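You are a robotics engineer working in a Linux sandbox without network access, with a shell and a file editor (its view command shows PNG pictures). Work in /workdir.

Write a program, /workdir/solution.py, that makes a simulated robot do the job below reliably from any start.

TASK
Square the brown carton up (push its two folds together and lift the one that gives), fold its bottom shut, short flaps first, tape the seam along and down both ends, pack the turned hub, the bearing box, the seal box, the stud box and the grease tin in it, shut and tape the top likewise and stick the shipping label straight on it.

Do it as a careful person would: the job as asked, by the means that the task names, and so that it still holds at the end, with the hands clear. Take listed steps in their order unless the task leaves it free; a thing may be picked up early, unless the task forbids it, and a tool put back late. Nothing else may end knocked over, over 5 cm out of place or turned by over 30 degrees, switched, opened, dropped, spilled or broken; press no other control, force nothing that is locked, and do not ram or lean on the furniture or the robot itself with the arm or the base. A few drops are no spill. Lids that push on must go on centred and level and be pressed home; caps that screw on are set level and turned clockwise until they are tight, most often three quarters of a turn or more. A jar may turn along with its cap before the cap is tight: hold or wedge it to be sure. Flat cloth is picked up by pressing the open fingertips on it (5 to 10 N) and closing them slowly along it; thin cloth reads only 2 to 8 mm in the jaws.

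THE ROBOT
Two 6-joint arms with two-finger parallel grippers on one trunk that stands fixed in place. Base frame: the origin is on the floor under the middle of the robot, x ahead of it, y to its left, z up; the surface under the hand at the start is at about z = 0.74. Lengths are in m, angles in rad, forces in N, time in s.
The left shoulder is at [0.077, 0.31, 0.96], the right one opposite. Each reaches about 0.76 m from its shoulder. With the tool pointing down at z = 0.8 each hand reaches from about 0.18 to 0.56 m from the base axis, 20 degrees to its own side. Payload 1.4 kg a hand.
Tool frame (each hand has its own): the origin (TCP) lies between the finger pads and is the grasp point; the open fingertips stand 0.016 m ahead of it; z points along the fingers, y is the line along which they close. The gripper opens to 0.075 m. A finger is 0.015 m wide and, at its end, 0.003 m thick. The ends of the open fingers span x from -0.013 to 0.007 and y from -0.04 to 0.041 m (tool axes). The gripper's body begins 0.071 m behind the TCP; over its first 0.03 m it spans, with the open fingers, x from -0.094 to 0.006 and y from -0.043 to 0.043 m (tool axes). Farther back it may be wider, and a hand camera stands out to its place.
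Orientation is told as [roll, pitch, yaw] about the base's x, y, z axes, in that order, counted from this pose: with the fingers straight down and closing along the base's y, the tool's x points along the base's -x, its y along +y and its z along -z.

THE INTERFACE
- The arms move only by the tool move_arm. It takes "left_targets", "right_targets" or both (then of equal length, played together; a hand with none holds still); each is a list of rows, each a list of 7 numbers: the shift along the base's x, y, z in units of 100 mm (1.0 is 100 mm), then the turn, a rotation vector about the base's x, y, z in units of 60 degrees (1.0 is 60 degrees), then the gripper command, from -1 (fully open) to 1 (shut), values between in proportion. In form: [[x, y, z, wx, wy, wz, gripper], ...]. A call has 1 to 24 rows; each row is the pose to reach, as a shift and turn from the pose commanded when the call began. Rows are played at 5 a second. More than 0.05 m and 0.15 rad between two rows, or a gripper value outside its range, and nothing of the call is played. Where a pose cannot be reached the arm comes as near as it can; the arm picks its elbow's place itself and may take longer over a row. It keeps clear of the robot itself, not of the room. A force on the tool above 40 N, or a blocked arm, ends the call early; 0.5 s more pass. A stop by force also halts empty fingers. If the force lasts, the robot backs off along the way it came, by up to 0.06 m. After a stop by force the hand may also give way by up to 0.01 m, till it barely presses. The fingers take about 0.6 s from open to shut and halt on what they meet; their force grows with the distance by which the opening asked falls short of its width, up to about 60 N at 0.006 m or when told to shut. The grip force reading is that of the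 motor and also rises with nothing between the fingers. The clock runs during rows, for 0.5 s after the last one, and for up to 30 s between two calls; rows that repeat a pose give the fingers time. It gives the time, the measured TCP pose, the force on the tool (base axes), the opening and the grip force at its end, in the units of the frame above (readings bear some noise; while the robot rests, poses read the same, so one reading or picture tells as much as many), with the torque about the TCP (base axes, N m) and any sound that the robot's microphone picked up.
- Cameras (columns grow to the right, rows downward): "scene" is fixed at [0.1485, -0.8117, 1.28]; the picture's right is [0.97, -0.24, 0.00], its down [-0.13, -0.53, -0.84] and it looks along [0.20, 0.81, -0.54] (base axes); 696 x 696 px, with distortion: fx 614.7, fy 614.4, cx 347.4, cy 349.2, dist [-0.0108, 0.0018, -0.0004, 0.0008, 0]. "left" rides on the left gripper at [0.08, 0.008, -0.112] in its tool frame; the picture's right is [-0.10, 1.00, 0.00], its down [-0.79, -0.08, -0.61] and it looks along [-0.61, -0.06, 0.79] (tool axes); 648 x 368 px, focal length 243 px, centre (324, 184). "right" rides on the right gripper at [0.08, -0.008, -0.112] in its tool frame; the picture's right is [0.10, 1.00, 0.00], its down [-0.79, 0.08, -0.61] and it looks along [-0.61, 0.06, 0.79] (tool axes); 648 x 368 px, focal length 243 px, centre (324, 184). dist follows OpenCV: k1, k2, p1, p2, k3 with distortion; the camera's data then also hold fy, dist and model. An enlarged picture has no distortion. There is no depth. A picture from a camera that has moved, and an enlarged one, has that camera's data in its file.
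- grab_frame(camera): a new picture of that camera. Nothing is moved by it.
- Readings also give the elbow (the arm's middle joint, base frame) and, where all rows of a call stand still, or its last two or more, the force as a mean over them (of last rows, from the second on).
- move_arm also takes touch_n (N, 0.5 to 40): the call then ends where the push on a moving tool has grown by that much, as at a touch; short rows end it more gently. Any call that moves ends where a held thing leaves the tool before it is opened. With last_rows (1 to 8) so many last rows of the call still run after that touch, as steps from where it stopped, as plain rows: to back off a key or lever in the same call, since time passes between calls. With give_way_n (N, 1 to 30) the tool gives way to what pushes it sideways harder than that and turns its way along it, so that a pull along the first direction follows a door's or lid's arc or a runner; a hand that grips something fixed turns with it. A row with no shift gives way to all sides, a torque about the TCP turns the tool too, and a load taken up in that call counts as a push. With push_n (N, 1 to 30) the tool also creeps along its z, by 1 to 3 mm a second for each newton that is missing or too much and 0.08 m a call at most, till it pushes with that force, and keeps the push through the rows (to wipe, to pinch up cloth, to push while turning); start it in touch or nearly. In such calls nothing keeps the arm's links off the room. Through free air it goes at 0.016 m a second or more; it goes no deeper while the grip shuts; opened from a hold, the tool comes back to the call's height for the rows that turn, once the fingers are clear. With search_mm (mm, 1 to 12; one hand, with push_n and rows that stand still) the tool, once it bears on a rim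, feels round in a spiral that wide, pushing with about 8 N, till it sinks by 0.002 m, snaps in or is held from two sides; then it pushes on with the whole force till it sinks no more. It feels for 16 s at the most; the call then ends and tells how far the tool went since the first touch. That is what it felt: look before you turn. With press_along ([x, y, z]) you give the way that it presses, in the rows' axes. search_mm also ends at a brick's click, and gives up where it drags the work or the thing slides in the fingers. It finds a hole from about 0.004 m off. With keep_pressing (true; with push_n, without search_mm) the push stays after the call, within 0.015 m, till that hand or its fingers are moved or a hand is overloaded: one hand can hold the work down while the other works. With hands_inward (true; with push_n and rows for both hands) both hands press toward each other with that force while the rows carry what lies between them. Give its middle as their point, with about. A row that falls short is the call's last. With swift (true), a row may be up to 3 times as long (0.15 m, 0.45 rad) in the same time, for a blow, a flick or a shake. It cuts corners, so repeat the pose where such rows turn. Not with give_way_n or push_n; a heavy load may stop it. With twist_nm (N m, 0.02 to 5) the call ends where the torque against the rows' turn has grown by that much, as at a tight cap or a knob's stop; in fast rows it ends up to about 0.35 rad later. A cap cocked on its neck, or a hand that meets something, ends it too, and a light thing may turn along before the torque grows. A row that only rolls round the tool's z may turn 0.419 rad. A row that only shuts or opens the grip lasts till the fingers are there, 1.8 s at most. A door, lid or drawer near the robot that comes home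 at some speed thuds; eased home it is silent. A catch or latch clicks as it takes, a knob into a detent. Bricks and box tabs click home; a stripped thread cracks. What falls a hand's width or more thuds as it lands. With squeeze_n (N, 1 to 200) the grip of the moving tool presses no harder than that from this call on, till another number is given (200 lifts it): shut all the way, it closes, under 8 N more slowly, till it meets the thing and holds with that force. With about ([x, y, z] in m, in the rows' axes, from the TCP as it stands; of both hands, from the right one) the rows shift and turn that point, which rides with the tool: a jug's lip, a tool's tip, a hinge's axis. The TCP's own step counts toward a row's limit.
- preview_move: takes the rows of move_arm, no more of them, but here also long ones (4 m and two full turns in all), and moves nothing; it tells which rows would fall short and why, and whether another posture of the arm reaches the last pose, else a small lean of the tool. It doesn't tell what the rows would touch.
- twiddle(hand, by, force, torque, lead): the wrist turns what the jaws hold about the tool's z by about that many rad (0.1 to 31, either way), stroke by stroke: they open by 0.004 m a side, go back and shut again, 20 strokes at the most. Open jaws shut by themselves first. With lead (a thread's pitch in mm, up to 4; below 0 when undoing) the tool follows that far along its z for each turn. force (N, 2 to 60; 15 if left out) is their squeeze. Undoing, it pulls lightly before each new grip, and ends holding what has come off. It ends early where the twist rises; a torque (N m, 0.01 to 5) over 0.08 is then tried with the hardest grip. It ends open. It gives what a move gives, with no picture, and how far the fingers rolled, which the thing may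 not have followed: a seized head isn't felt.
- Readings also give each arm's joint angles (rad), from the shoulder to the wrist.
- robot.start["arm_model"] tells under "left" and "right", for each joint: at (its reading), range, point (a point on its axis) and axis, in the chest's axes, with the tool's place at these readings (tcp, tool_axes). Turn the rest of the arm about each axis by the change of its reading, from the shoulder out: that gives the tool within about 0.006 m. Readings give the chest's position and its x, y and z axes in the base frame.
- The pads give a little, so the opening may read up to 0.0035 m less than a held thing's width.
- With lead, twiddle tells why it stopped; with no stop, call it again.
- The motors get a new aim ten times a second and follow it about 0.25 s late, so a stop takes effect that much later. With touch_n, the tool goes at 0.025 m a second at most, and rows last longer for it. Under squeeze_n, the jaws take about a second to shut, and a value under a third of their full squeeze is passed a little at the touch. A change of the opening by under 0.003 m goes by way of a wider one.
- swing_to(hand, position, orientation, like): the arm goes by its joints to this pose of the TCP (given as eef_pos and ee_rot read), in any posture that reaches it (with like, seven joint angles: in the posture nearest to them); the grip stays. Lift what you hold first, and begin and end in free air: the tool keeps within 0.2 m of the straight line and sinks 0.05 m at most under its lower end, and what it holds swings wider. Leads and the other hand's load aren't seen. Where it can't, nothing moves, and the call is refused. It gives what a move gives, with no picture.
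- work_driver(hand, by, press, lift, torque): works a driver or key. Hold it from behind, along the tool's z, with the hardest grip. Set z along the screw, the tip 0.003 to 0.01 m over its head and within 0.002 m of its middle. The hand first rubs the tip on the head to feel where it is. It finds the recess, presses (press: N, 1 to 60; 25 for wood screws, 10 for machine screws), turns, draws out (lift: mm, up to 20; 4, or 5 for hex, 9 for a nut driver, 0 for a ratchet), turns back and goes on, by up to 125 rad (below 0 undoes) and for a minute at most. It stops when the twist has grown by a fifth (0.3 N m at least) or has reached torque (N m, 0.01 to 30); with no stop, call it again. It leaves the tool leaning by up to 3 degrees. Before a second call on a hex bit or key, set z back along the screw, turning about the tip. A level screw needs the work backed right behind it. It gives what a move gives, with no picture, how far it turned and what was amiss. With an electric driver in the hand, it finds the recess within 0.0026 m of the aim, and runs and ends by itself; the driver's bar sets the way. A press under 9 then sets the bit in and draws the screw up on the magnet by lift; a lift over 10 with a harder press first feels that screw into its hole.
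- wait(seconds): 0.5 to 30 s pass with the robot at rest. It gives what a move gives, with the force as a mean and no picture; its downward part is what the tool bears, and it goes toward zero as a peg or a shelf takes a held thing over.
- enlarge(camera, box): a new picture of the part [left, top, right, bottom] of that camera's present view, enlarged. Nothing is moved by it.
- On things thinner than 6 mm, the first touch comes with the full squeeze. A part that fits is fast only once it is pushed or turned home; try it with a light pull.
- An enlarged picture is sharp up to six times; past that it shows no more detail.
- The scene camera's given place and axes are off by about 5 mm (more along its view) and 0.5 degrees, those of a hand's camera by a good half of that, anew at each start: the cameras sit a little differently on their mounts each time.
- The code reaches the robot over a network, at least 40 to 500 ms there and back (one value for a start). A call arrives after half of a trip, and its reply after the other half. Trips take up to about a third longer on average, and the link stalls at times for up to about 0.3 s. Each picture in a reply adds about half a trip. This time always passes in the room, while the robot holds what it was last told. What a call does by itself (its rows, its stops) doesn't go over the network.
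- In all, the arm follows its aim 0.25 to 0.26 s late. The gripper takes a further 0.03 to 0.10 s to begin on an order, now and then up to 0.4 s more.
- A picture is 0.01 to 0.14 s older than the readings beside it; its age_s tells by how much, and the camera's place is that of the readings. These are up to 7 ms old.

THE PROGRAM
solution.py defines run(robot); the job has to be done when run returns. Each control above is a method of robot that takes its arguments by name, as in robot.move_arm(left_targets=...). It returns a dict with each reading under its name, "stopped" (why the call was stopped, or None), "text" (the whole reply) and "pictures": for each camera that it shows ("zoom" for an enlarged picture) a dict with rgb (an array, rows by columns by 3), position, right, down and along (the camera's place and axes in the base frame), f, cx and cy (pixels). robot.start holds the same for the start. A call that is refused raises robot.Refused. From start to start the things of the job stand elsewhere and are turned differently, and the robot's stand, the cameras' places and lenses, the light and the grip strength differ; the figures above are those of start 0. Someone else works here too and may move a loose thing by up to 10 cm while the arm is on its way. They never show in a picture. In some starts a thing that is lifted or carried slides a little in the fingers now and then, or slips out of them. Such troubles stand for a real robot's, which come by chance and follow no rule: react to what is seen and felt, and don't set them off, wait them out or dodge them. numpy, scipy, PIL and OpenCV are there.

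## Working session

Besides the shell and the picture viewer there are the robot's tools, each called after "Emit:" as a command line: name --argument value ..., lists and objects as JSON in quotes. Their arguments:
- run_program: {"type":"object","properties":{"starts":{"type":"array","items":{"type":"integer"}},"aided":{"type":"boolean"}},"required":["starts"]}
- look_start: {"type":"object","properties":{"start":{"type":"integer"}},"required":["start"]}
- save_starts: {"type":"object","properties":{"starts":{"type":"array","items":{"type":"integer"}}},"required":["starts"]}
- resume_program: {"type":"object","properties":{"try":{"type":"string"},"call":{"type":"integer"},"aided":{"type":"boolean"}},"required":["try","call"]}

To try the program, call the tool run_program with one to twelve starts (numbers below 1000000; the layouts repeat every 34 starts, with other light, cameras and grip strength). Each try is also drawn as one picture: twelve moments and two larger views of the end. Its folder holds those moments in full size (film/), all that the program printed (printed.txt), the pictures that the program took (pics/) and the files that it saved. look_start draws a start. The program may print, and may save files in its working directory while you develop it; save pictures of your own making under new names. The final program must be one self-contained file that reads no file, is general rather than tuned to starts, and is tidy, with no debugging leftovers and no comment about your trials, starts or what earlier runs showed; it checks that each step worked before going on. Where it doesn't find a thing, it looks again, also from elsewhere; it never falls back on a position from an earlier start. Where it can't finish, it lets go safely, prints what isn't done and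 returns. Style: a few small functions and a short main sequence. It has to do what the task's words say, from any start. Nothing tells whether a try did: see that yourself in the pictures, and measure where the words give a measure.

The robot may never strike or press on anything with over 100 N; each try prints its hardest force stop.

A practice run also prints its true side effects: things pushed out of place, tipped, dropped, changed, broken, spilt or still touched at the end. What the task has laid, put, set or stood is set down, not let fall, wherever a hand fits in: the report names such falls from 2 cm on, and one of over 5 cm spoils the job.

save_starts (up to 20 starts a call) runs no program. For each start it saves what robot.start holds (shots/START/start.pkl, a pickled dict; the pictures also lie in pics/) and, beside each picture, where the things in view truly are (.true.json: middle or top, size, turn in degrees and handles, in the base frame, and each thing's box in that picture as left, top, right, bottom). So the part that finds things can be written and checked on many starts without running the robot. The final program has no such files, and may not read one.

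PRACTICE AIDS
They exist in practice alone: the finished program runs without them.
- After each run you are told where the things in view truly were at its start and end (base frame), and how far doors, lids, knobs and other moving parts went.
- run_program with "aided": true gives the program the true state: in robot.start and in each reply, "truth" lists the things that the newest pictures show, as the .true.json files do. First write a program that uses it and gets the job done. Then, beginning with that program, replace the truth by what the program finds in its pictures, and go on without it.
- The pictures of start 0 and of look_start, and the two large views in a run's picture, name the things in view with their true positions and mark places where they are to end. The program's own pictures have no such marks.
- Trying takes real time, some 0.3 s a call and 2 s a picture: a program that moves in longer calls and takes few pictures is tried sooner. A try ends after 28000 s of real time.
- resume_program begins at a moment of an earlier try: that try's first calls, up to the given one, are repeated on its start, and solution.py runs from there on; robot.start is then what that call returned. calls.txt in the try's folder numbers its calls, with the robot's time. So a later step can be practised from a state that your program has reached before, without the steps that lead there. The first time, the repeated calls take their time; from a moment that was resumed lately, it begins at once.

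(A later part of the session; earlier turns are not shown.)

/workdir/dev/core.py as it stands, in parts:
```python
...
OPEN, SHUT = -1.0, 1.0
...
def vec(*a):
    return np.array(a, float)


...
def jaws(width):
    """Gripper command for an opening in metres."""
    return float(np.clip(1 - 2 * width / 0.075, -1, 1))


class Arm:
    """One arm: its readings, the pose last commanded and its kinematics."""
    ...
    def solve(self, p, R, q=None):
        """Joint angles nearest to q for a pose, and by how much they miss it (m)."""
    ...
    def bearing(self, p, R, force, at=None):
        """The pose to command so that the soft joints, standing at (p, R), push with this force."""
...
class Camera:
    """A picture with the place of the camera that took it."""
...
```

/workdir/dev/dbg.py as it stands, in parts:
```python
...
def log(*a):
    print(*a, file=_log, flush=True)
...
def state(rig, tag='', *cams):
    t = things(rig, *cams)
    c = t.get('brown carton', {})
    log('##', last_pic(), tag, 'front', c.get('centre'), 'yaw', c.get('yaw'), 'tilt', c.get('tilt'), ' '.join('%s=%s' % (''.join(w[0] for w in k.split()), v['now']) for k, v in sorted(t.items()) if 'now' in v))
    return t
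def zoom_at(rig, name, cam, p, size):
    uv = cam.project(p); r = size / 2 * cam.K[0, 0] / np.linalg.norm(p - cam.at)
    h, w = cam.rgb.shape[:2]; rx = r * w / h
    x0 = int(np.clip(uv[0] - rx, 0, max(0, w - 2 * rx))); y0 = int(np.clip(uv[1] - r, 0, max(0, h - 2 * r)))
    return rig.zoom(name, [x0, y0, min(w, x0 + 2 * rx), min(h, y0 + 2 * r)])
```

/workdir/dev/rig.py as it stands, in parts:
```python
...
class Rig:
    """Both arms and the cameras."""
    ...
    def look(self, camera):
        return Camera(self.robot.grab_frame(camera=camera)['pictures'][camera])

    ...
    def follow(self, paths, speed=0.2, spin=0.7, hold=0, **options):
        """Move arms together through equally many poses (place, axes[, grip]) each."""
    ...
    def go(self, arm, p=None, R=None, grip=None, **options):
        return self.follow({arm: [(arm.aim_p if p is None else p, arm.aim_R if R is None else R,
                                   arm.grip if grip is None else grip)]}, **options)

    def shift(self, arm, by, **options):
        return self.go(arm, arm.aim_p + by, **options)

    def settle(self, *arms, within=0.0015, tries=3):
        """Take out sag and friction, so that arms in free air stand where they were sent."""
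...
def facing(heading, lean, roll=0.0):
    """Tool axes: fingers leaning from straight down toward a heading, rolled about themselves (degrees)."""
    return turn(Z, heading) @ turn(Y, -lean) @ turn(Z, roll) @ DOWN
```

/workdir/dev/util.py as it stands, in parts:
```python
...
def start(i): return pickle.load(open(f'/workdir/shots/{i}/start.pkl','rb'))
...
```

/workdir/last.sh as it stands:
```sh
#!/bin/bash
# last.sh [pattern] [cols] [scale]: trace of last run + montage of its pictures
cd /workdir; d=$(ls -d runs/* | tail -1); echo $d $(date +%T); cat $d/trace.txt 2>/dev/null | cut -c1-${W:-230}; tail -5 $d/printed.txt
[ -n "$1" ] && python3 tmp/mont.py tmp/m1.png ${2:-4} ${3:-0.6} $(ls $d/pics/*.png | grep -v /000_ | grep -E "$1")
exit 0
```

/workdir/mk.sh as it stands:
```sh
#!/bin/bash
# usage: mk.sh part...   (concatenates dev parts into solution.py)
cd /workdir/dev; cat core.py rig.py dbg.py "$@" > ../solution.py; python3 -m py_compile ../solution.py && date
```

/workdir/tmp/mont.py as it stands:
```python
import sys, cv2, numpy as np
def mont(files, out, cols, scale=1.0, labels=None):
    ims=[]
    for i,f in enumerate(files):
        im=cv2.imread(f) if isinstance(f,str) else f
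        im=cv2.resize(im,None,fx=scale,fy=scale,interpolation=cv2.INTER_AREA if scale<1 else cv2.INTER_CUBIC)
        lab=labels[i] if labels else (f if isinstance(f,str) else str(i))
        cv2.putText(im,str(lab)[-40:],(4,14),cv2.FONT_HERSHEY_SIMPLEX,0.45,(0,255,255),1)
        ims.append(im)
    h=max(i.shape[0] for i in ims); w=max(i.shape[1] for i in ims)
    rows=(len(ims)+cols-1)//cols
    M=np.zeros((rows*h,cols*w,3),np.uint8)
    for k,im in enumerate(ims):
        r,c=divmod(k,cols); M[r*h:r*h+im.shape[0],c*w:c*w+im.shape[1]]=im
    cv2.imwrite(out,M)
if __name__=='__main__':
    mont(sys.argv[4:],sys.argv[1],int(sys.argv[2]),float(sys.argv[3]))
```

```bash
cd /workdir; ./last.sh scene 5 0.5
```

```text
runs/007_start7 08:17:07
L t3 p 438,-5,774 e 1,-3,3 d 0,0,0 F 0,0,1 w0.2 
R t3 p 437,-401,768 e 1,0,2 d 0,0,0 F -2,0,1 w0.2 
L t4 p 437,-1,772 e 0,1,1 d 0,0,0 F 0,0,1 w0.2 
R t4 p 437,-401,766 e 0,0,0 d 0,0,0 F 0,-1,0 w0.2 
L t5 p 433,2,762 e 6,-6,14 d -2,-1,-1 F -1,2,8 w0.2 
R t5 p 433,-400,756 e 4,0,8 d 0,-1,0 F 0,1,6 w0.2 
L t6 p 433,-7,763 e 4,20,0 d 2,1,2 F -1,4,5 w0.2 
R t6 p 434,-380,756 e 8,-17,3 d -3,-2,-1 F 0,-4,5 w0.2 
## 006 f5 front [0.451, -0.114, 0.742] yaw -90.0 tilt 0 bbf=0.0 bw=178.0 lbf=0.0 ltf=0.0 lw=2.0 rbf=-0.0 rtf=-0.0 rw=2.0
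L t8 p 433,-9,764 e 3,47,-17 d 8,2,5 F -4,10,5 w0.2 
R t8 p 433,-378,756 e 15,-41,1 d -8,-3,-1 F -2,-8,2 w0.2 
## 008 f10 front [0.451, -0.115, 0.742] yaw -90.0 tilt 0 bbf=0.0 bw=178.0 lbf=0.0 ltf=0.0 lw=2.0 rbf=-0.0 rtf=-0.0 rw=2.0
L t10 p 433,-12,766 e 5,73,-34 d 13,4,8 F -1,14,4 w0.2 
R t10 p 433,-376,756 e 24,-65,-3 d -14,-5,-2 F 0,-13,3 w0.2 
## 010 f15 front [0.452, -0.115, 0.742] yaw -90.0 tilt 0 bbf=0.0 bw=178.0 lbf=0.0 ltf=0.0 lw=2.0 rbf=-0.0 rtf=-0.0 rw=2.0
L t11 p 434,-14,766 e 10,97,-55 d 18,6,12 F -1,20,6 w0.2 
R t11 p 434,-375,756 e 35,-87,-9 d -19,-8,-3 F -2,-17,2 w0.2 
## 012 f20 front [0.452, -0.115, 0.742] yaw -90.0 tilt 0 bbf=0.0 bw=178.0 lbf=0.0 ltf=0.0 lw=2.0 rbf=-0.0 rtf=-0.0 rw=2.0
L t13 p 435,-6,765 e 18,130,-78 d 26,7,17 F -1,1,0 w0.2 stopped in row 4 (left hand): the arm was blocked (hand on something outside); the commanded pose is now the measured one stops so far:1 stopped in row 4 (left hand):the arm 
R t13 p 440,-393,757 e 50,-129,-16 d -30,-11,-3 F -2,-2,3 w0.2 stopped in row 4 (left hand): the arm was blocked (hand on something outside); the commanded pose is now the measured one stops so far:1 stopped in row 4 (left hand):t
## 014 f25 front [0.452, -0.115, 0.742] yaw -90.0 tilt 0 bw=178.0 lbf=0.0 ltf=0.0 lw=2.0 rbf=-0.0 rtf=-0.0 rw=2.0
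L t18 p 407,-166,870 e 0,-8,3 d -3,0,-1 F 0,1,1 w0.2  stops so far:1
R t18 p 378,-225,782 e -3,18,0 d 5,1,-1 F 0,0,0 w0.2  stops so far:1
## 016 f30 front [0.442, -0.06, 0.742] yaw -91.0 tilt 0 bbf=0.0 btf=0.0 bw=178.0 fbf=0.1 lw=2.0 rbf=-0.0 rtf=-0.0 rw=2.0
L t19 p 396,-187,893 e 0,-9,2 d -2,1,-1 F -2,0,0 w0.2  stops so far:1
R t19 p 368,-205,792 e -4,18,0 d 5,1,-1 F -1,-1,1 w0.2  stops so far:1
## 018 f35 front [0.442, -0.06, 0.742] yaw -91.0 tilt 0 bbf=0.0 btf=0.0 bw=178.0 fbf=0.1 lbf=0.0 rbf=-0.0 rtf=-0.0 rw=2.0
L t20 p 396,-187,893 e 1,-9,2 d -2,1,-1 F 0,0,1 w0.2  stops so far:1
R t20 p 371,-204,794 e -5,19,-2 d 5,1,0 F 2,-1,-2 w0.2  stops so far:1
## 020 f1 front [0.442, -0.06, 0.742] yaw -91.0 tilt 0 bbf=0.0 btf=0.0 bw=178.0 fbf=0.1 lbf=0.0 rbf=-0.0 rtf=-0.0 rw=2.0
L t21 p 396,-187,893 e 1,-9,2 d -2,1,-1 F -1,0,1 w0.2  stops so far:1
R t21 p 372,-203,797 e -8,20,-3 d 5,2,0 F 0,-1,-1 w0.2  stops so far:1
## 022 f3 front [0.442, -0.06, 0.742] yaw -91.0 tilt 0 bbf=0.0 btf=0.0 bw=178.0 fbf=0.1 lbf=0.0 rbf=-0.0 rtf=-0.0 rw=2.0
```

View /workdir/tmp/m1.png

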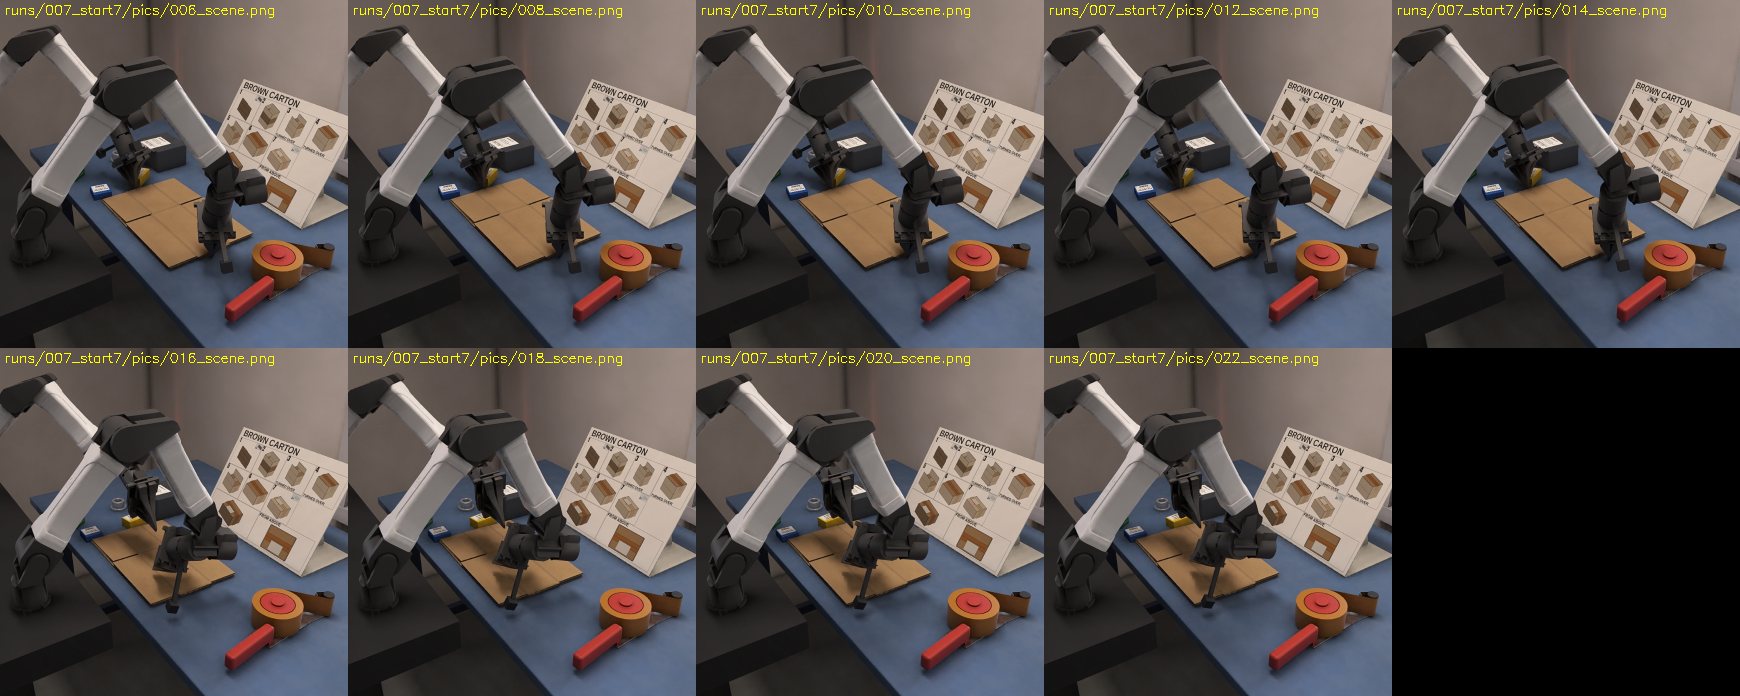

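```bash
cd /workdir
cat > dev/e.py <<'EOF'
def tip(p,R): return p-0.016*R[:,2]
def run(robot):
    rig=Rig(robot); L,Rr=rig.left,rig.right
    RL=facing(-50,25); RR=facing(0,55,90); w=0.03
    off=0.016*RR[:,2]+(w/2+0.003)*RR[:,1]
    pl=vec(0.45,-0.035,0.748); pr=vec(0.31,-0.2,0.74)
    log(Rr.solve(pr-off,RR))
    rig.follow({L:[(tip(pl+Z*0.12,RL),RL,SHUT),(tip(pl+Z*0.015,RL),RL)],Rr:[(pr+Z*0.15-off,RR,jaws(w)),(pr+Z*0.015-off,RR)]})
    rig.settle(L,Rr)
    rig.follow({L:[L.bearing(tip(pl,RL),RL,-10*Z,pl)]},speed=0.05)
    for k in range(5):
        rig.shift(Rr,-0.005*Z); log('tip',Rr.p+0.016*Rr.R[:,2]+(w/2+0.003)*Rr.R[:,1])
    z0=Rr.p[2]
    rig.go(Rr,vec(*(pr-off)[:2],z0+0.005)); rig.settle(Rr,within=0.0007)
    def view(tag):
        t=state(rig,tag); c=Camera(robot.start['pictures']['scene']); zoom_at(rig,'scene',c,vec(0.35,-0.2,0.77),0.2); rig.look('right')
    view('hover')
    rig.shift(Rr,0.03*X,speed=0.03); view('in')
    rig.shift(Rr,0.03*X,speed=0.03); view('in')
    rig.shift(Rr,0.03*Z,speed=0.03); view('up')
    rig.shift(Rr,0.02*Z+0.01*X,speed=0.03); view('up')
    rig.shift(Rr,-0.07*X,speed=0.03); view('out')
EOF
./mk.sh e.py
```

```text
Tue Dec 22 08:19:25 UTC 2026
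```

Emit:
run_program --starts '[7]' --aided true

```text
start 7: the program ran to its end; ended at 26 s after 35 calls; force stops 0; side effects: kit carton left is still touched; picture: runs/008_start7/film.png
truly, at the start (base frame, m): brown carton middle [0.45, -0.125, 0.742], turned -90.0 degrees; turned hub middle [0.49, 0.199, 0.755], turned 74.0 degrees; brown carton inside top [0.41, -0.125, 0.818], turned -90.0 degrees; bearing box middle [0.346, 0.024, 0.75], turned 169.0 degrees; seal box middle [0.321, 0.172, 0.751], turned 34.0 degrees; stud box middle [0.478, 0.04, 0.754], turned -144.0 degrees; grease tin middle [0.338, 0.253, 0.753], turned -25.0 degrees; shipping label middle [0.568, 0.11, 0.815], turned -90.0 degrees; brown carton left bottom flap middle [0.37, -0.095, 0.748], turned to 0.0 degrees (shut 90.0, open 0.0); brown carton front bottom flap middle [0.366, -0.125, 0.742], turned to 0.0 degrees (shut 90.0, open 0.0); brown carton left wall middle [0.45, -0.095, 0.748], turned to 2.0 degrees (shut 90.0, open 0.0); brown carton back bottom flap middle [0.366, -0.275, 0.751], turned to 0.0 degrees (shut 90.0, open 0.0); brown carton right bottom flap middle [0.37, -0.305, 0.744], turned to -0.0 degrees (shut 90.0, open 0.0); brown carton back wall middle [0.45, -0.275, 0.751], turned to 178.0 degrees (shut 90.0, open 0.0); brown carton left top flap middle [0.53, -0.095, 0.748], turned to 0.0 degrees (shut 90.0, open 0.0); brown carton front top flap middle [0.534, -0.125, 0.742], turned to 0.0 degrees (shut 90.0, open 0.0)
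truly, at the end (base frame, m): brown carton middle [0.45, -0.125, 0.742], turned -90.0 degrees; turned hub middle [0.49, 0.199, 0.755], turned 74.0 degrees; brown carton inside top [0.411, -0.125, 0.818], turned -90.0 degrees; bearing box middle [0.346, 0.024, 0.75], turned 169.0 degrees; seal box middle [0.321, 0.172, 0.751], turned 34.0 degrees; stud box middle [0.478, 0.04, 0.754], turned -144.0 degrees; grease tin middle [0.338, 0.253, 0.753], turned -25.0 degrees; shipping label middle [0.568, 0.11, 0.815], turned -90.0 degrees; brown carton left wall middle [0.45, -0.095, 0.748], turned to 2.0 degrees (shut 90.0, open 0.0); brown carton left bottom flap middle [0.37, -0.095, 0.748], turned to 0.0 degrees (shut 90.0, open 0.0); brown carton left top flap middle [0.53, -0.095, 0.748], turned to 0.0 degrees (shut 90.0, open 0.0); brown carton front bottom flap middle [0.366, -0.125, 0.742], turned to 0.1 degrees (shut 90.0, open 0.0); brown carton back bottom flap middle [0.366, -0.275, 0.751], turned to 0.0 degrees (shut 90.0, open 0.0); brown carton front top flap middle [0.534, -0.125, 0.742], turned to 0.0 degrees (shut 90.0, open 0.0); brown carton right bottom flap middle [0.37, -0.305, 0.744], turned to -0.0 degrees (shut 90.0, open 0.0); brown carton back wall middle [0.45, -0.275, 0.751], turned to 178.0 degrees (shut 90.0, open 0.0)
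truly, parts that move: brown carton left bottom flap turns from 90 (shut) to 0 (open) degrees: 0 at the start, 0 to 0 on the way, 0 at the end; brown carton front bottom flap turns from 90 (shut) to 0 (open) degrees: 0 at the start, 0 to 0.1 on the way, 0.1 at the end; brown carton left wall turns from 90 (shut) to 0 (open) degrees: 2 at the start, 2 to 2 on the way, 2 at the end; brown carton back bottom flap turns from 90 (shut) to 0 (open) degrees: 0 at the start, 0 to 0 on the way, 0 at the end; brown carton right bottom flap turns from 90 (shut) to 0 (open) degrees: -0 at the start, -0 to -0 on the way, -0 at the end; brown carton back wall turns from 90 (shut) to 0 (open) degrees: 178 at the start, 178 to 178 on the way, 178 at the end; brown carton left top flap turns from 90 (shut) to 0 (open) degrees: 0 at the start, 0 to 0 on the way, 0 at the end; brown carton front top flap turns from 90 (shut) to 0 (open) degrees: 0 at the start, 0 to 0 on the way, 0 at the end
```

```bash
cd /workdir; ./last.sh 'zoom|right' 4 0.65
```

```text
runs/008_start7 08:20:48
(array([ 0.913,  0.711,  2.908, -1.195,  2.276, -0.932]), 3.487663313771768e-06)
L t4 p 445,-30,780 e -1,0,3 d 0,0,0 F 0,0,0 w0.2  right hand out of reach, approached as far as the arm can:row 17 (row 17: the arm would meet the robot's body; short by 0.015 m and 0.0 ra
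R t4 p 306,-202,793 e -1,-2,14 d 0,0,0 F 0,-1,2 w30.1  right hand out of reach, approached as far as the arm can:row 17 (row 17: the arm would meet the robot's body; short by 0.015 m and 0.0 ra
L t5 p 445,-30,778 e -1,0,1 d 0,0,0 F -1,1,0 w0.2 
L t7 p 439,-24,764 e 26,-23,42 d -5,-5,0 F -3,1,12 w0.2 
R t8 p 307,-203,793 e 1,-1,5 d 0,0,0 F 0,0,1 w30.1  right hand out of reach, approached as far as the arm can:row 1 (row 1: the arm would meet the robot's body; short by 0.004 m and 0.0 rad)
tip [ 0.31  -0.203  0.769]
R t9 p 307,-203,793 e 0,0,5 d 0,0,0 F 0,0,0 w30.1  right hand out of reach, approached as far as the arm can:row 1 (row 1: the arm would meet the robot's body; short by 0.005 m and 0.0 rad)
tip [ 0.31  -0.203  0.769]
R t9 p 307,-203,793 e 0,0,5 d 0,0,0 F 0,-1,0 w30.1  right hand out of reach, approached as far as the arm can:row 1 (row 1: the arm would meet the robot's body; short by 0.005 m and 0.0 rad)
tip [ 0.31  -0.203  0.769]
R t10 p 307,-203,793 e 0,0,5 d 0,0,0 F 0,-1,0 w30.1  right hand out of reach, approached as far as the arm can:row 1 (row 1: the arm would meet the robot's body; short by 0.005 m and 0.0 rad)
tip [ 0.31  -0.203  0.769]
R t11 p 307,-203,793 e 0,0,5 d 0,0,0 F 0,0,1 w30.1  right hand out of reach, approached as far as the arm can:row 1 (row 1: the arm would meet the robot's body; short by 0.005 m and 0.0 rad)
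tip [ 0.31  -0.203  0.769]
R t12 p 308,-200,796 e 0,0,-2 d 0,0,0 F 0,-1,-1 w30.1 
R t12 p 307,-199,799 e 0,1,1 d 0,0,0 F 0,0,0 w30.1 
R t13 p 308,-199,799 e 0,1,1 d 0,0,0 F 0,0,0 w30.1 
R t14 p 307,-201,799 e 0,-1,1 d 0,0,0 F -1,0,0 w30.1 
## 015 hover front [0.45, -0.125, 0.742] yaw -90.0 tilt 0 bbf=0.0 bw=178.0 fbf=0.1 ftf=0.0 lbf=0.0 ltf=0.0 lw=2.0 rbf=-0.0
R t16 p 336,-201,798 e -1,-1,0 d 0,0,0 F -1,1,1 w30.1 
## 019 in front [0.45, -0.125, 0.742] yaw -90.0 tilt 0 bbf=0.0 bw=178.0 fbf=0.1 ftf=0.0 lbf=0.0 ltf=0.0 lw=2.0 rbf=-0.0
R t18 p 366,-199,799 e -1,1,1 d 0,0,0 F -2,-2,1 w30.1 
## 023 in front [0.45, -0.125, 0.742] yaw -90.0 tilt 0 bbf=0.0 bw=178.0 fbf=0.1 lbf=0.0 ltf=0.0 lw=2.0 rbf=-0.0 rw=2.0
R t20 p 367,-201,828 e 0,-1,0 d 0,0,0 F 1,0,-2 w30.1 
## 027 up front [0.45, -0.125, 0.742] yaw -90.0 tilt 0 bbf=0.0 bw=178.0 fbf=0.1 ftf=0.0 lbf=0.0 ltf=0.0 lw=2.0 rbf=-0.0
R t22 p 376,-201,848 e -1,-1,0 d 0,0,-1 F -1,0,-1 w30.1 
## 031 up front [0.45, -0.125, 0.742] yaw -90.0 tilt 0 bbf=0.0 bw=178.0 fbf=0.1 ftf=0.0 lbf=0.0 ltf=0.0 lw=2.0 rbf=-0.0
R t25 p 308,-198,849 e 1,2,1 d 0,0,0 F 1,1,0 w30.1 
## 035 out front [0.45, -0.125, 0.742] yaw -90.0 tilt 0 bbf=0.0 bw=178.0 fbf=0.1 ftf=0.0 lbf=0.0 ltf=0.0 lw=2.0 rbf=-0.0
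```

View /workdir/tmp/m1.png

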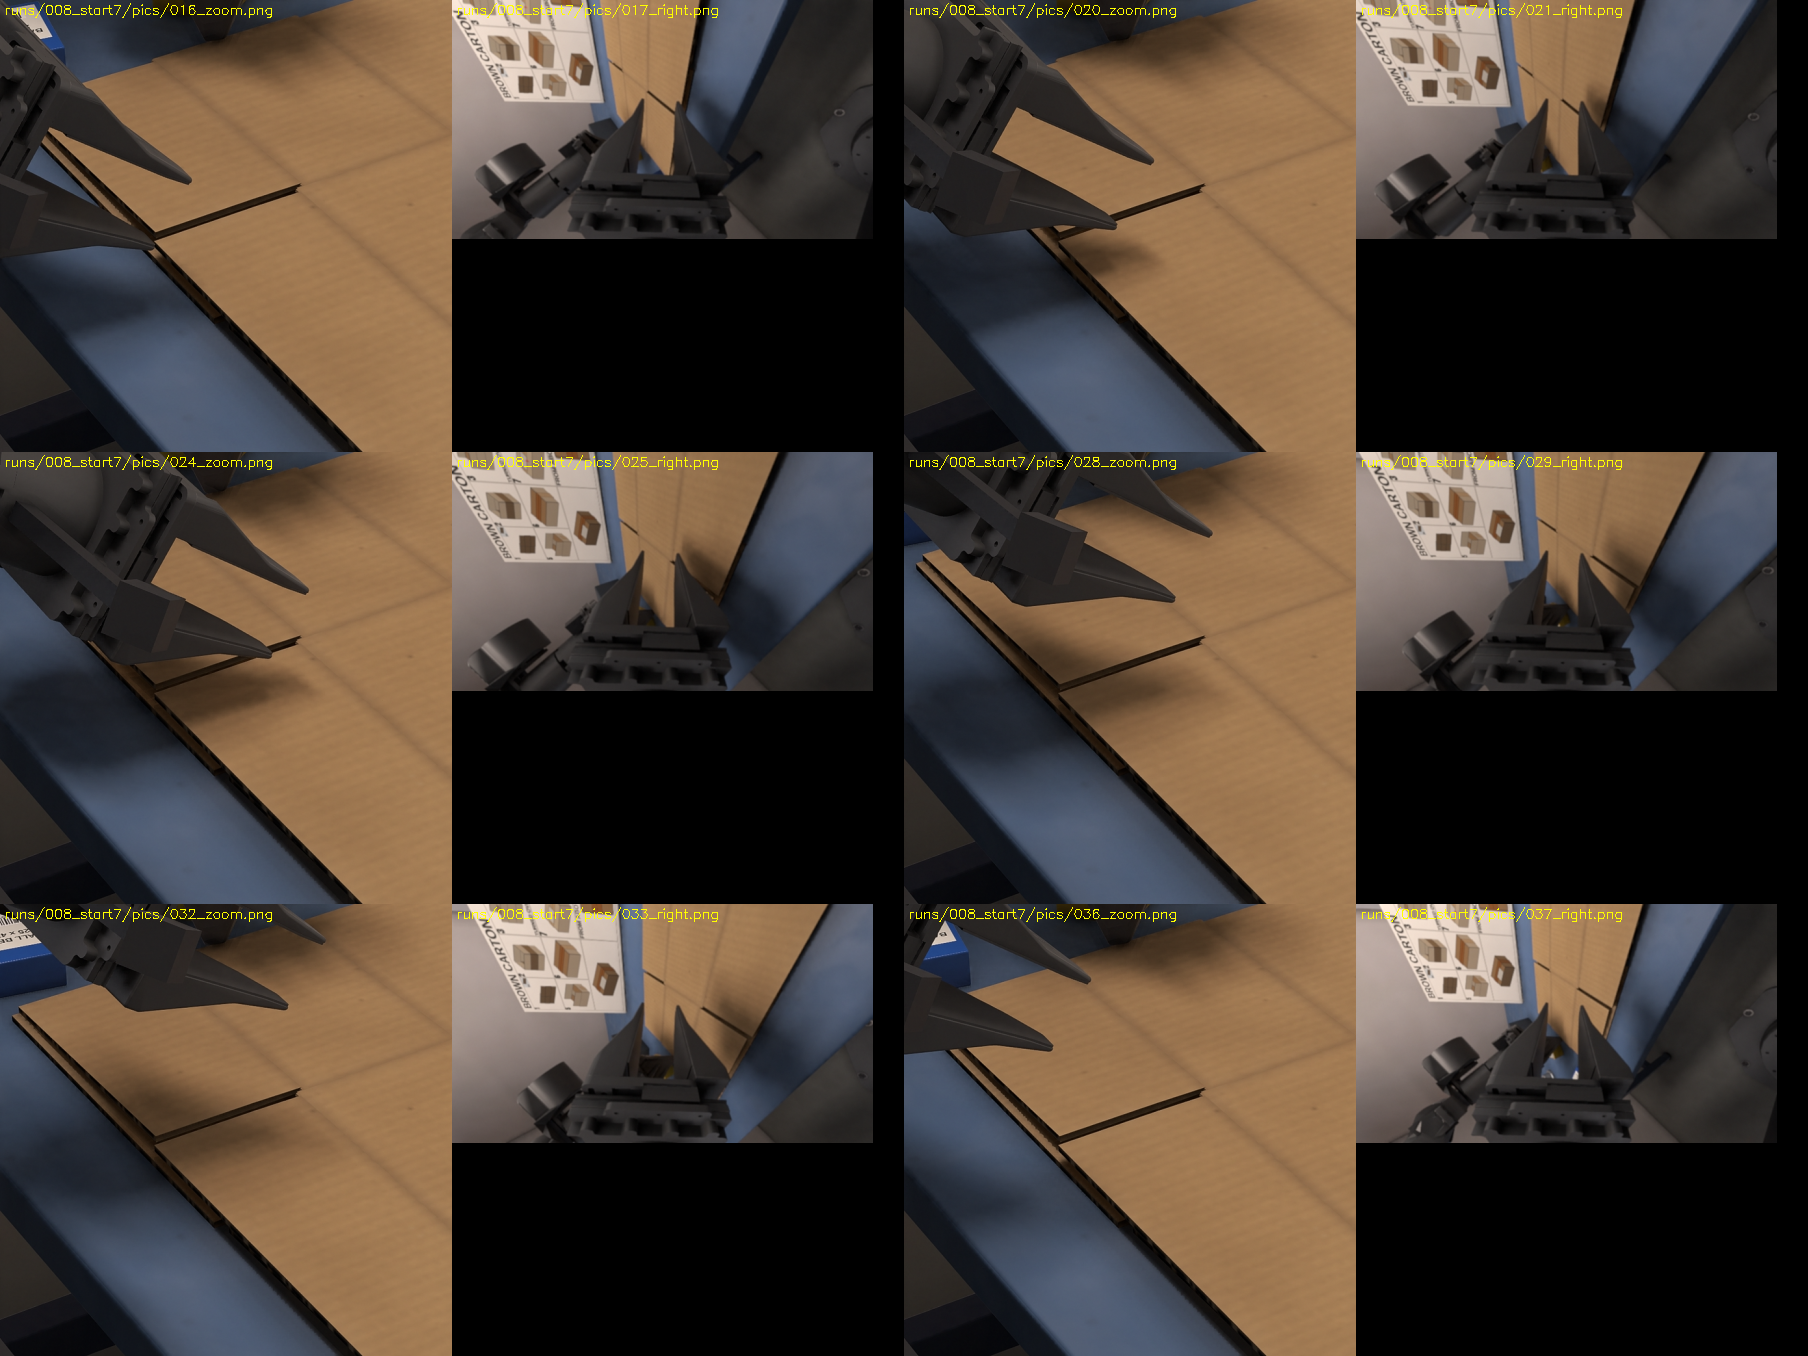

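```bash
cd /workdir; cat > dev/e.py <<'EOF'
def tip(p,R): return p-0.016*R[:,2]
def run(robot):
    rig=Rig(robot); L,Rr=rig.left,rig.right
    RL=facing(-50,25); RR=facing(0,30,90)
    pl=vec(0.45,-0.06,0.748); pr=vec(0.315,-0.33,0.74)
    rig.follow({L:[(tip(pl+Z*0.12,RL),RL,SHUT),(tip(pl+Z*0.015,RL),RL)],Rr:[(tip(pr+Z*0.15,RR),RR,SHUT),(tip(pr+Z*0.008,RR),RR)]})
    rig.settle(L,Rr)
    rig.follow({L:[L.bearing(tip(pl,RL),RL,-18*Z,pl)]},speed=0.05)
    def view(tag):
        t=state(rig,tag); c=Camera(robot.start['pictures']['scene']); zoom_at(rig,'scene',c,vec(0.38,-0.28,0.77),0.3)
    rig.shift(Rr,0.025*X,speed=0.03); view('in')
    rig.shift(Rr,0.015*Z,speed=0.02); view('up')
    rig.shift(Rr,0.015*Z+0.005*X,speed=0.02); view('up')
    rig.shift(Rr,0.015*Z+0.015*X,speed=0.02); view('up')
    rig.shift(Rr,0.04*X,speed=0.03); view('fw')
    rig.shift(Rr,-0.06*X,speed=0.03); view('back')
EOF
./mk.sh e.py
```

```text
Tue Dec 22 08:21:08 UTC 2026
```

Emit:
run_program --starts '[7]' --aided true

```text
start 7: the program ran to its end; ended at 21 s after 23 calls; force stops 0; side effects: kit carton left is still touched; picture: runs/009_start7/film.png
truly, at the start (base frame, m): brown carton middle [0.45, -0.125, 0.742], turned -90.0 degrees; turned hub middle [0.49, 0.199, 0.755], turned 74.0 degrees; brown carton inside top [0.41, -0.125, 0.818], turned -90.0 degrees; bearing box middle [0.346, 0.024, 0.75], turned 169.0 degrees; seal box middle [0.321, 0.172, 0.751], turned 34.0 degrees; stud box middle [0.478, 0.04, 0.754], turned -144.0 degrees; grease tin middle [0.338, 0.253, 0.753], turned -25.0 degrees; shipping label middle [0.568, 0.11, 0.815], turned -90.0 degrees; brown carton left bottom flap middle [0.37, -0.095, 0.748], turned to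 0.0 degrees (shut 90.0, open 0.0); brown carton front bottom flap middle [0.366, -0.125, 0.742], turned to 0.0 degrees (shut 90.0, open 0.0); brown carton left wall middle [0.45, -0.095, 0.748], turned to 2.0 degrees (shut 90.0, open 0.0); brown carton back bottom flap middle [0.366, -0.275, 0.751], turned to 0.0 degrees (shut 90.0, open 0.0); brown carton right bottom flap middle [0.37, -0.305, 0.744], turned to -0.0 degrees (shut 90.0, open 0.0); brown carton back wall middle [0.45, -0.275, 0.751], turned to 178.0 degrees (shut 90.0, open 0.0); brown carton left top flap middle [0.53, -0.095, 0.748], turned to 0.0 degrees (shut 90.0, open 0.0); brown carton front top flap middle [0.534, -0.125, 0.742], turned to 0.0 degrees (shut 90.0, open 0.0)
truly, at the end (base frame, m): brown carton middle [0.451, -0.125, 0.742], turned -90.0 degrees; turned hub middle [0.49, 0.199, 0.755], turned 74.0 degrees; brown carton inside top [0.411, -0.125, 0.818], turned -90.0 degrees; bearing box middle [0.346, 0.024, 0.75], turned 169.0 degrees; seal box middle [0.321, 0.172, 0.751], turned 34.0 degrees; stud box middle [0.478, 0.04, 0.754], turned -144.0 degrees; grease tin middle [0.338, 0.253, 0.753], turned -25.0 degrees; shipping label middle [0.568, 0.11, 0.815], turned -90.0 degrees; brown carton left wall middle [0.45, -0.095, 0.748], turned to 2.0 degrees (shut 90.0, open 0.0); brown carton right bottom flap middle [0.372, -0.305, 0.744], turned to -0.1 degrees (shut 90.0, open 0.0); brown carton back bottom flap middle [0.368, -0.275, 0.752], turned to -1.1 degrees (shut 90.0, open 0.0); brown carton left bottom flap middle [0.37, -0.095, 0.748], turned to 0.0 degrees (shut 90.0, open 0.0); brown carton left top flap middle [0.53, -0.094, 0.748], turned to 0.0 degrees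 (shut 90.0, open 0.0); brown carton front bottom flap middle [0.367, -0.125, 0.742], turned to 0.1 degrees (shut 90.0, open 0.0); brown carton front top flap middle [0.534, -0.124, 0.742], turned to 0.1 degrees (shut 90.0, open 0.0); brown carton right wall middle [0.452, -0.305, 0.744], turned to 2.0 degrees (shut 90.0, open 0.0)
truly, parts that move: brown carton left bottom flap turns from 90 (shut) to 0 (open) degrees: 0 at the start, 0 to 0 on the way, 0 at the end; brown carton front bottom flap turns from 90 (shut) to 0 (open) degrees: 0 at the start, 0 to 0.1 on the way, 0.1 at the end; brown carton left wall turns from 90 (shut) to 0 (open) degrees: 2 at the start, 2 to 2 on the way, 2 at the end; brown carton back bottom flap turns from 90 (shut) to 0 (open) degrees: 0 at the start, -1.1 to 0.5 on the way, -1.1 at the end; brown carton right bottom flap turns from 90 (shut) to 0 (open) degrees: -0 at the start, -0.1 to -0 on the way, -0.1 at the end; brown carton back wall turns from 90 (shut) to 0 (open) degrees: 178 at the start, 178 to 178 on the way, 178 at the end; brown carton left top flap turns from 90 (shut) to 0 (open) degrees: 0 at the start, 0 to 0 on the way, 0 at the end; brown carton front top flap turns from 90 (shut) to 0 (open) degrees: 0 at the start, 0 to 0.1 on the way, 0.1 at the end
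```

```bash
cd /workdir; ./last.sh 'zoom' 3 0.6
```

```text
runs/009_start7 08:22:24
L t4 p 445,-56,780 e 0,-1,3 d 0,0,0 F 0,0,0 w0.2 
R t4 p 307,-333,763 e 0,-3,1 d 0,0,0 F 0,0,1 w0.2 
L t5 p 446,-56,780 e 0,-1,2 d 0,0,0 F 2,-2,0 w0.2 
R t5 p 307,-329,762 e 0,1,0 d 0,0,0 F 1,-1,2 w0.2 
L t5 p 446,-54,776 e 0,1,-1 d 0,0,0 F 0,0,0 w0.2 
L t6 p 446,-54,776 e 0,1,-1 d 0,0,0 F 3,-1,0 w0.2 
L t9 p 440,-51,765 e 54,-52,75 d -11,-11,0 F 1,0,20 w0.2 
R t11 p 323,-328,757 e -9,2,-5 d 0,2,0 F -1,2,0 w0.2 
## 009 in front [0.45, -0.125, 0.742] yaw -90.0 tilt 0 bbf=0.5 fbf=0.1 ftf=0.1 lbf=0.0 ltf=0.0 lw=2.0 rbf=-0.1 rw=2.0
R t12 p 326,-328,773 e -7,2,-4 d 0,1,0 F -1,0,-1 w0.2 
## 012 up front [0.451, -0.125, 0.742] yaw -90.0 tilt 0 bbf=-1.1 fbf=0.1 ftf=0.1 lbf=0.0 ltf=0.0 lw=2.0 rbf=-0.1 rw=2.0
R t14 p 337,-328,789 e 0,3,-3 d 0,0,0 F 0,0,-1 w0.2 
## 015 up front [0.451, -0.125, 0.742] yaw -90.0 tilt 0 bbf=-1.1 fbf=0.1 ftf=0.1 lbf=0.0 ltf=0.0 lw=2.0 rbf=-0.1 rw=2.0
R t16 p 350,-328,805 e -2,2,-2 d 0,0,0 F 0,0,-1 w0.2 
## 018 up front [0.451, -0.125, 0.742] yaw -90.0 tilt 0 bbf=-1.1 fbf=0.1 ftf=0.1 lbf=0.0 ltf=0.0 lw=2.0 rbf=-0.1 rw=2.0
R t18 p 392,-327,806 e 0,3,-1 d 0,0,0 F -1,0,0 w0.2 
## 021 fw front [0.451, -0.125, 0.742] yaw -90.0 tilt 0 bbf=-1.1 bw=178.0 fbf=0.1 lbf=0.0 ltf=0.0 lw=2.0 rbf=-0.1 rw=2.0
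R t21 p 332,-328,805 e 0,2,-2 d 0,0,0 F 3,-1,-2 w0.2 
## 024 back front [0.451, -0.125, 0.742] yaw -90.0 tilt 0 bbf=-1.1 fbf=0.1 ftf=0.1 lbf=0.0 ltf=0.0 lw=2.0 rbf=-0.1 rw=2.0
```

View /workdir/tmp/m1.png

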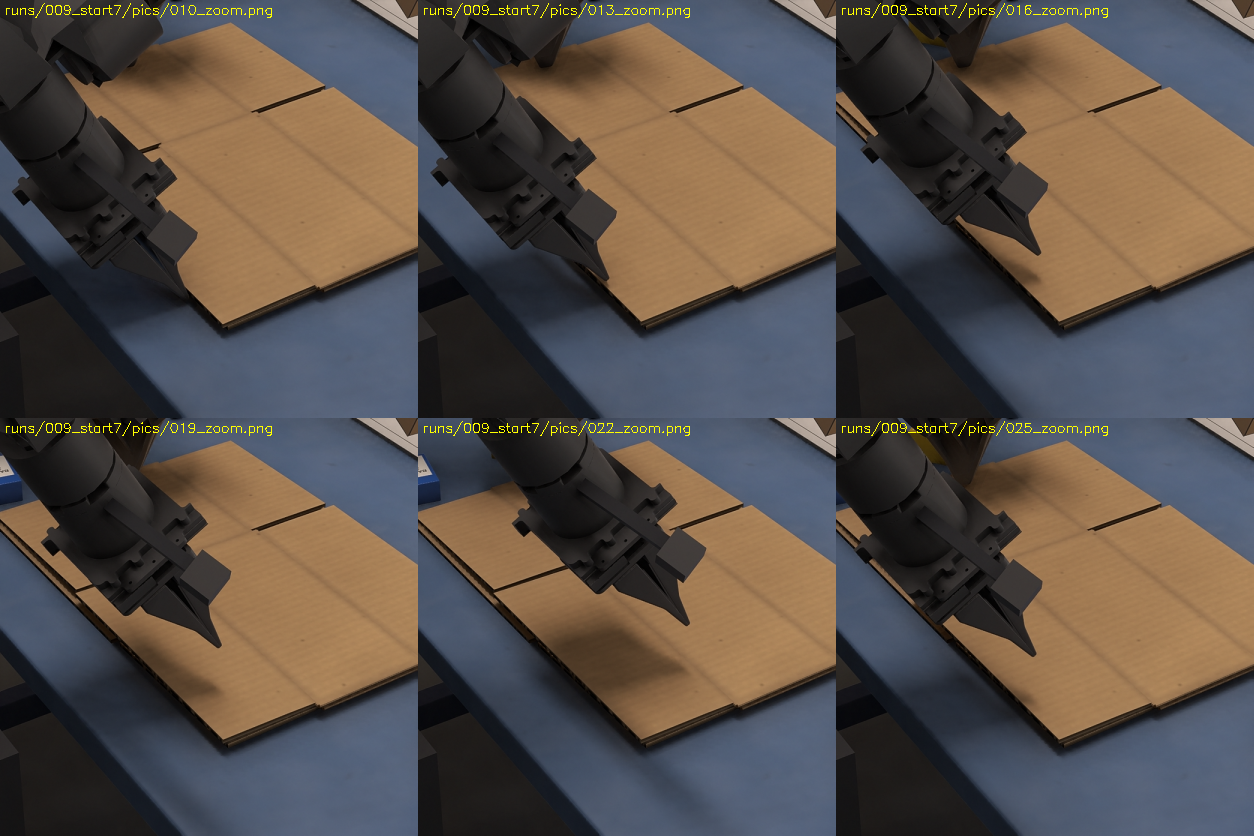

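```bash
cd /workdir; cat > dev/e.py <<'EOF'
def tip(p,R): return p-0.016*R[:,2]
def run(robot):
    rig=Rig(robot); L,Rr=rig.left,rig.right
    RL=facing(-50,25); RR=facing(0,30,90)
    pl=vec(0.45,-0.12,0.748); pr=vec(0.315,-0.33,0.74)
    rig.follow({L:[(tip(pl+Z*0.12,RL),RL,SHUT),(tip(pl+Z*0.015,RL),RL)],Rr:[(tip(pr+Z*0.15,RR),RR,SHUT),(tip(pr+Z*0.008,RR),RR)]})
    rig.settle(L,Rr)
    rig.follow({L:[L.bearing(tip(pl,RL),RL,-18*Z,pl)]},speed=0.05)
    def view(tag):
        t=state(rig,tag); c=Camera(robot.start['pictures']['scene']); zoom_at(rig,'scene',c,vec(0.38,-0.28,0.77),0.3)
    def to(p,f=vec(0,0,0)): rig.follow({Rr:[Rr.bearing(tip(p,RR),RR,f,p)]},speed=0.03,spin=0.15)
    to(vec(0.329,-0.33,0.744),4*X); view('in')
    to(vec(0.331,-0.33,0.76),4*X+1*Z); view('up')
    to(vec(0.338,-0.33,0.775),3*X+1*Z); view('up')
    to(vec(0.36,-0.33,0.78),1*X); view('up')
    to(vec(0.39,-0.33,0.785),1*X); view('fw')
    to(vec(0.33,-0.33,0.785)); view('back')
EOF
./mk.sh e.py
```

```text
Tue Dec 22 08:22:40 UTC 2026
```

Emit:
run_program --starts '[7]' --aided true

```text
start 7: the program ran to its end; ended at 21 s after 23 calls; force stops 0; side effects: kit carton left is still touched; picture: runs/010_start7/film.png
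truly, at the start (base frame, m): brown carton middle [0.45, -0.125, 0.742], turned -90.0 degrees; turned hub middle [0.49, 0.199, 0.755], turned 74.0 degrees; brown carton inside top [0.41, -0.125, 0.818], turned -90.0 degrees; bearing box middle [0.346, 0.024, 0.75], turned 169.0 degrees; seal box middle [0.321, 0.172, 0.751], turned 34.0 degrees; stud box middle [0.478, 0.04, 0.754], turned -144.0 degrees; grease tin middle [0.338, 0.253, 0.753], turned -25.0 degrees; shipping label middle [0.568, 0.11, 0.815], turned -90.0 degrees; brown carton left bottom flap middle [0.37, -0.095, 0.748], turned to 0.0 degrees (shut 90.0, open 0.0); brown carton front bottom flap middle [0.366, -0.125, 0.742], turned to 0.0 degrees (shut 90.0, open 0.0); brown carton left wall middle [0.45, -0.095, 0.748], turned to 2.0 degrees (shut 90.0, open 0.0); brown carton back bottom flap middle [0.366, -0.275, 0.751], turned to 0.0 degrees (shut 90.0, open 0.0); brown carton right bottom flap middle [0.37, -0.305, 0.744], turned to -0.0 degrees (shut 90.0, open 0.0); brown carton back wall middle [0.45, -0.275, 0.751], turned to 178.0 degrees (shut 90.0, open 0.0); brown carton left top flap middle [0.53, -0.095, 0.748], turned to 0.0 degrees (shut 90.0, open 0.0); brown carton front top flap middle [0.534, -0.125, 0.742], turned to 0.0 degrees (shut 90.0, open 0.0)
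truly, at the end (base frame, m): brown carton middle [0.452, -0.124, 0.742], turned -89.0 degrees; turned hub middle [0.49, 0.199, 0.755], turned 74.0 degrees; brown carton inside top [0.413, -0.125, 0.818], turned -89.0 degrees; bearing box middle [0.346, 0.024, 0.75], turned 169.0 degrees; seal box middle [0.321, 0.172, 0.751], turned 34.0 degrees; stud box middle [0.478, 0.04, 0.754], turned -144.0 degrees; grease tin middle [0.338, 0.253, 0.753], turned -25.0 degrees; shipping label middle [0.568, 0.11, 0.815], turned -90.0 degrees; brown carton left wall middle [0.451, -0.094, 0.748], turned to 2.0 degrees (shut 90.0, open 0.0); brown carton left bottom flap middle [0.372, -0.096, 0.748], turned to 0.0 degrees (shut 90.0, open 0.0); brown carton right bottom flap middle [0.377, -0.306, 0.744], turned to -0.1 degrees (shut 90.0, open 0.0); brown carton left top flap middle [0.531, -0.092, 0.748], turned to 0.0 degrees (shut 90.0, open 0.0); brown carton front bottom flap middle [0.368, -0.127, 0.742], turned to 0.1 degrees (shut 90.0, open 0.0); brown carton back bottom flap middle [0.372, -0.276, 0.751], turned to 0.5 degrees (shut 90.0, open 0.0); brown carton front top flap middle [0.536, -0.122, 0.742], turned to 0.0 degrees (shut 90.0, open 0.0); brown carton right wall middle [0.457, -0.305, 0.744], turned to 2.0 degrees (shut 90.0, open 0.0)
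truly, parts that move: brown carton left bottom flap turns from 90 (shut) to 0 (open) degrees: 0 at the start, 0 to 0 on the way, 0 at the end; brown carton front bottom flap turns from 90 (shut) to 0 (open) degrees: 0 at the start, 0 to 0.1 on the way, 0.1 at the end; brown carton left wall turns from 90 (shut) to 0 (open) degrees: 2 at the start, 2 to 2 on the way, 2 at the end; brown carton back bottom flap turns from 90 (shut) to 0 (open) degrees: 0 at the start, 0 to 0.5 on the way, 0.5 at the end; brown carton right bottom flap turns from 90 (shut) to 0 (open) degrees: -0 at the start, -0.1 to -0 on the way, -0.1 at the end; brown carton back wall turns from 90 (shut) to 0 (open) degrees: 178 at the start, 178 to 178 on the way, 178 at the end; brown carton left top flap turns from 90 (shut) to 0 (open) degrees: 0 at the start, 0 to 0 on the way, 0 at the end; brown carton front top flap turns from 90 (shut) to 0 (open) degrees: 0 at the start, 0 to 0 on the way, 0 at the end
```

```bash
cd /workdir; ./last.sh 'zoom' 3 0.6
```

```text
runs/010_start7 08:23:53
L t4 p 447,-115,783 e 1,0,6 d 0,-1,0 F -3,4,0 w0.2 
R t4 p 308,-332,763 e 1,-2,1 d 0,0,0 F 0,-1,2 w0.2 
L t5 p 446,-114,775 e 0,1,-2 d 0,0,0 F 2,-3,-1 w0.2 
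R t5 p 306,-330,760 e -1,0,-1 d 0,0,0 F 0,-1,0 w0.2 
L t5 p 446,-114,775 e 0,0,-2 d 0,0,0 F 2,-3,-1 w0.2 
R t5 p 306,-329,761 e -1,1,-1 d 0,0,0 F 0,0,-1 w0.2 
L t6 p 445,-115,776 e 0,0,-2 d 0,0,0 F 4,-4,0 w0.2 
R t6 p 307,-330,761 e 0,0,-1 d 0,0,0 F -1,1,-1 w0.2 
L t10 p 441,-114,767 e 52,-60,89 d -13,-12,-1 F -1,2,22 w0.2 
R t12 p 330,-330,766 e -22,-4,-10 d -1,4,-1 F -4,-1,2 w0.2 
## 009 in front [0.452, -0.124, 0.742] yaw -89.0 tilt 0 bbf=0.5 fbf=0.1 ftf=0.0 lbf=0.0 ltf=0.0 lw=2.0 rbf=-0.1 rw=2.0
R t13 p 357,-327,797 e 0,0,0 d 0,0,0 F 0,0,-1 w0.2 
## 012 up front [0.452, -0.124, 0.742] yaw -89.0 tilt 0 bbf=0.5 fbf=0.1 ftf=0.0 lbf=0.0 ltf=0.0 lw=2.0 rbf=-0.1 rw=2.0
R t14 p 356,-327,807 e 0,0,0 d 0,0,0 F 0,0,0 w0.2 
## 015 up front [0.452, -0.124, 0.742] yaw -89.0 tilt 0 bbf=0.5 fbf=0.1 ftf=0.0 lbf=0.0 ltf=0.0 lw=2.0 rbf=-0.1 rw=2.0
R t16 p 361,-328,800 e 1,1,2 d 0,-1,0 F -2,-1,1 w0.2 
## 018 up front [0.452, -0.124, 0.742] yaw -89.0 tilt 0 bbf=0.5 fbf=0.1 ftf=0.0 lbf=0.0 ltf=0.0 lw=2.0 rbf=-0.1 rw=2.0
R t18 p 392,-328,806 e 2,1,2 d 0,-1,0 F -1,1,0 w0.2 
## 021 fw front [0.452, -0.124, 0.742] yaw -89.0 tilt 0 bbf=0.5 fbf=0.1 ftf=0.0 lbf=0.0 ltf=0.0 lw=2.0 rbf=-0.1 rw=2.0
R t21 p 324,-331,799 e 2,-1,0 d 0,0,0 F 1,0,0 w0.2 
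## 024 back front [0.452, -0.124, 0.742] yaw -89.0 tilt 0 bbf=0.5 fbf=0.1 ftf=0.0 lbf=0.0 ltf=0.0 lw=2.0 rbf=-0.1 rw=2.0
```

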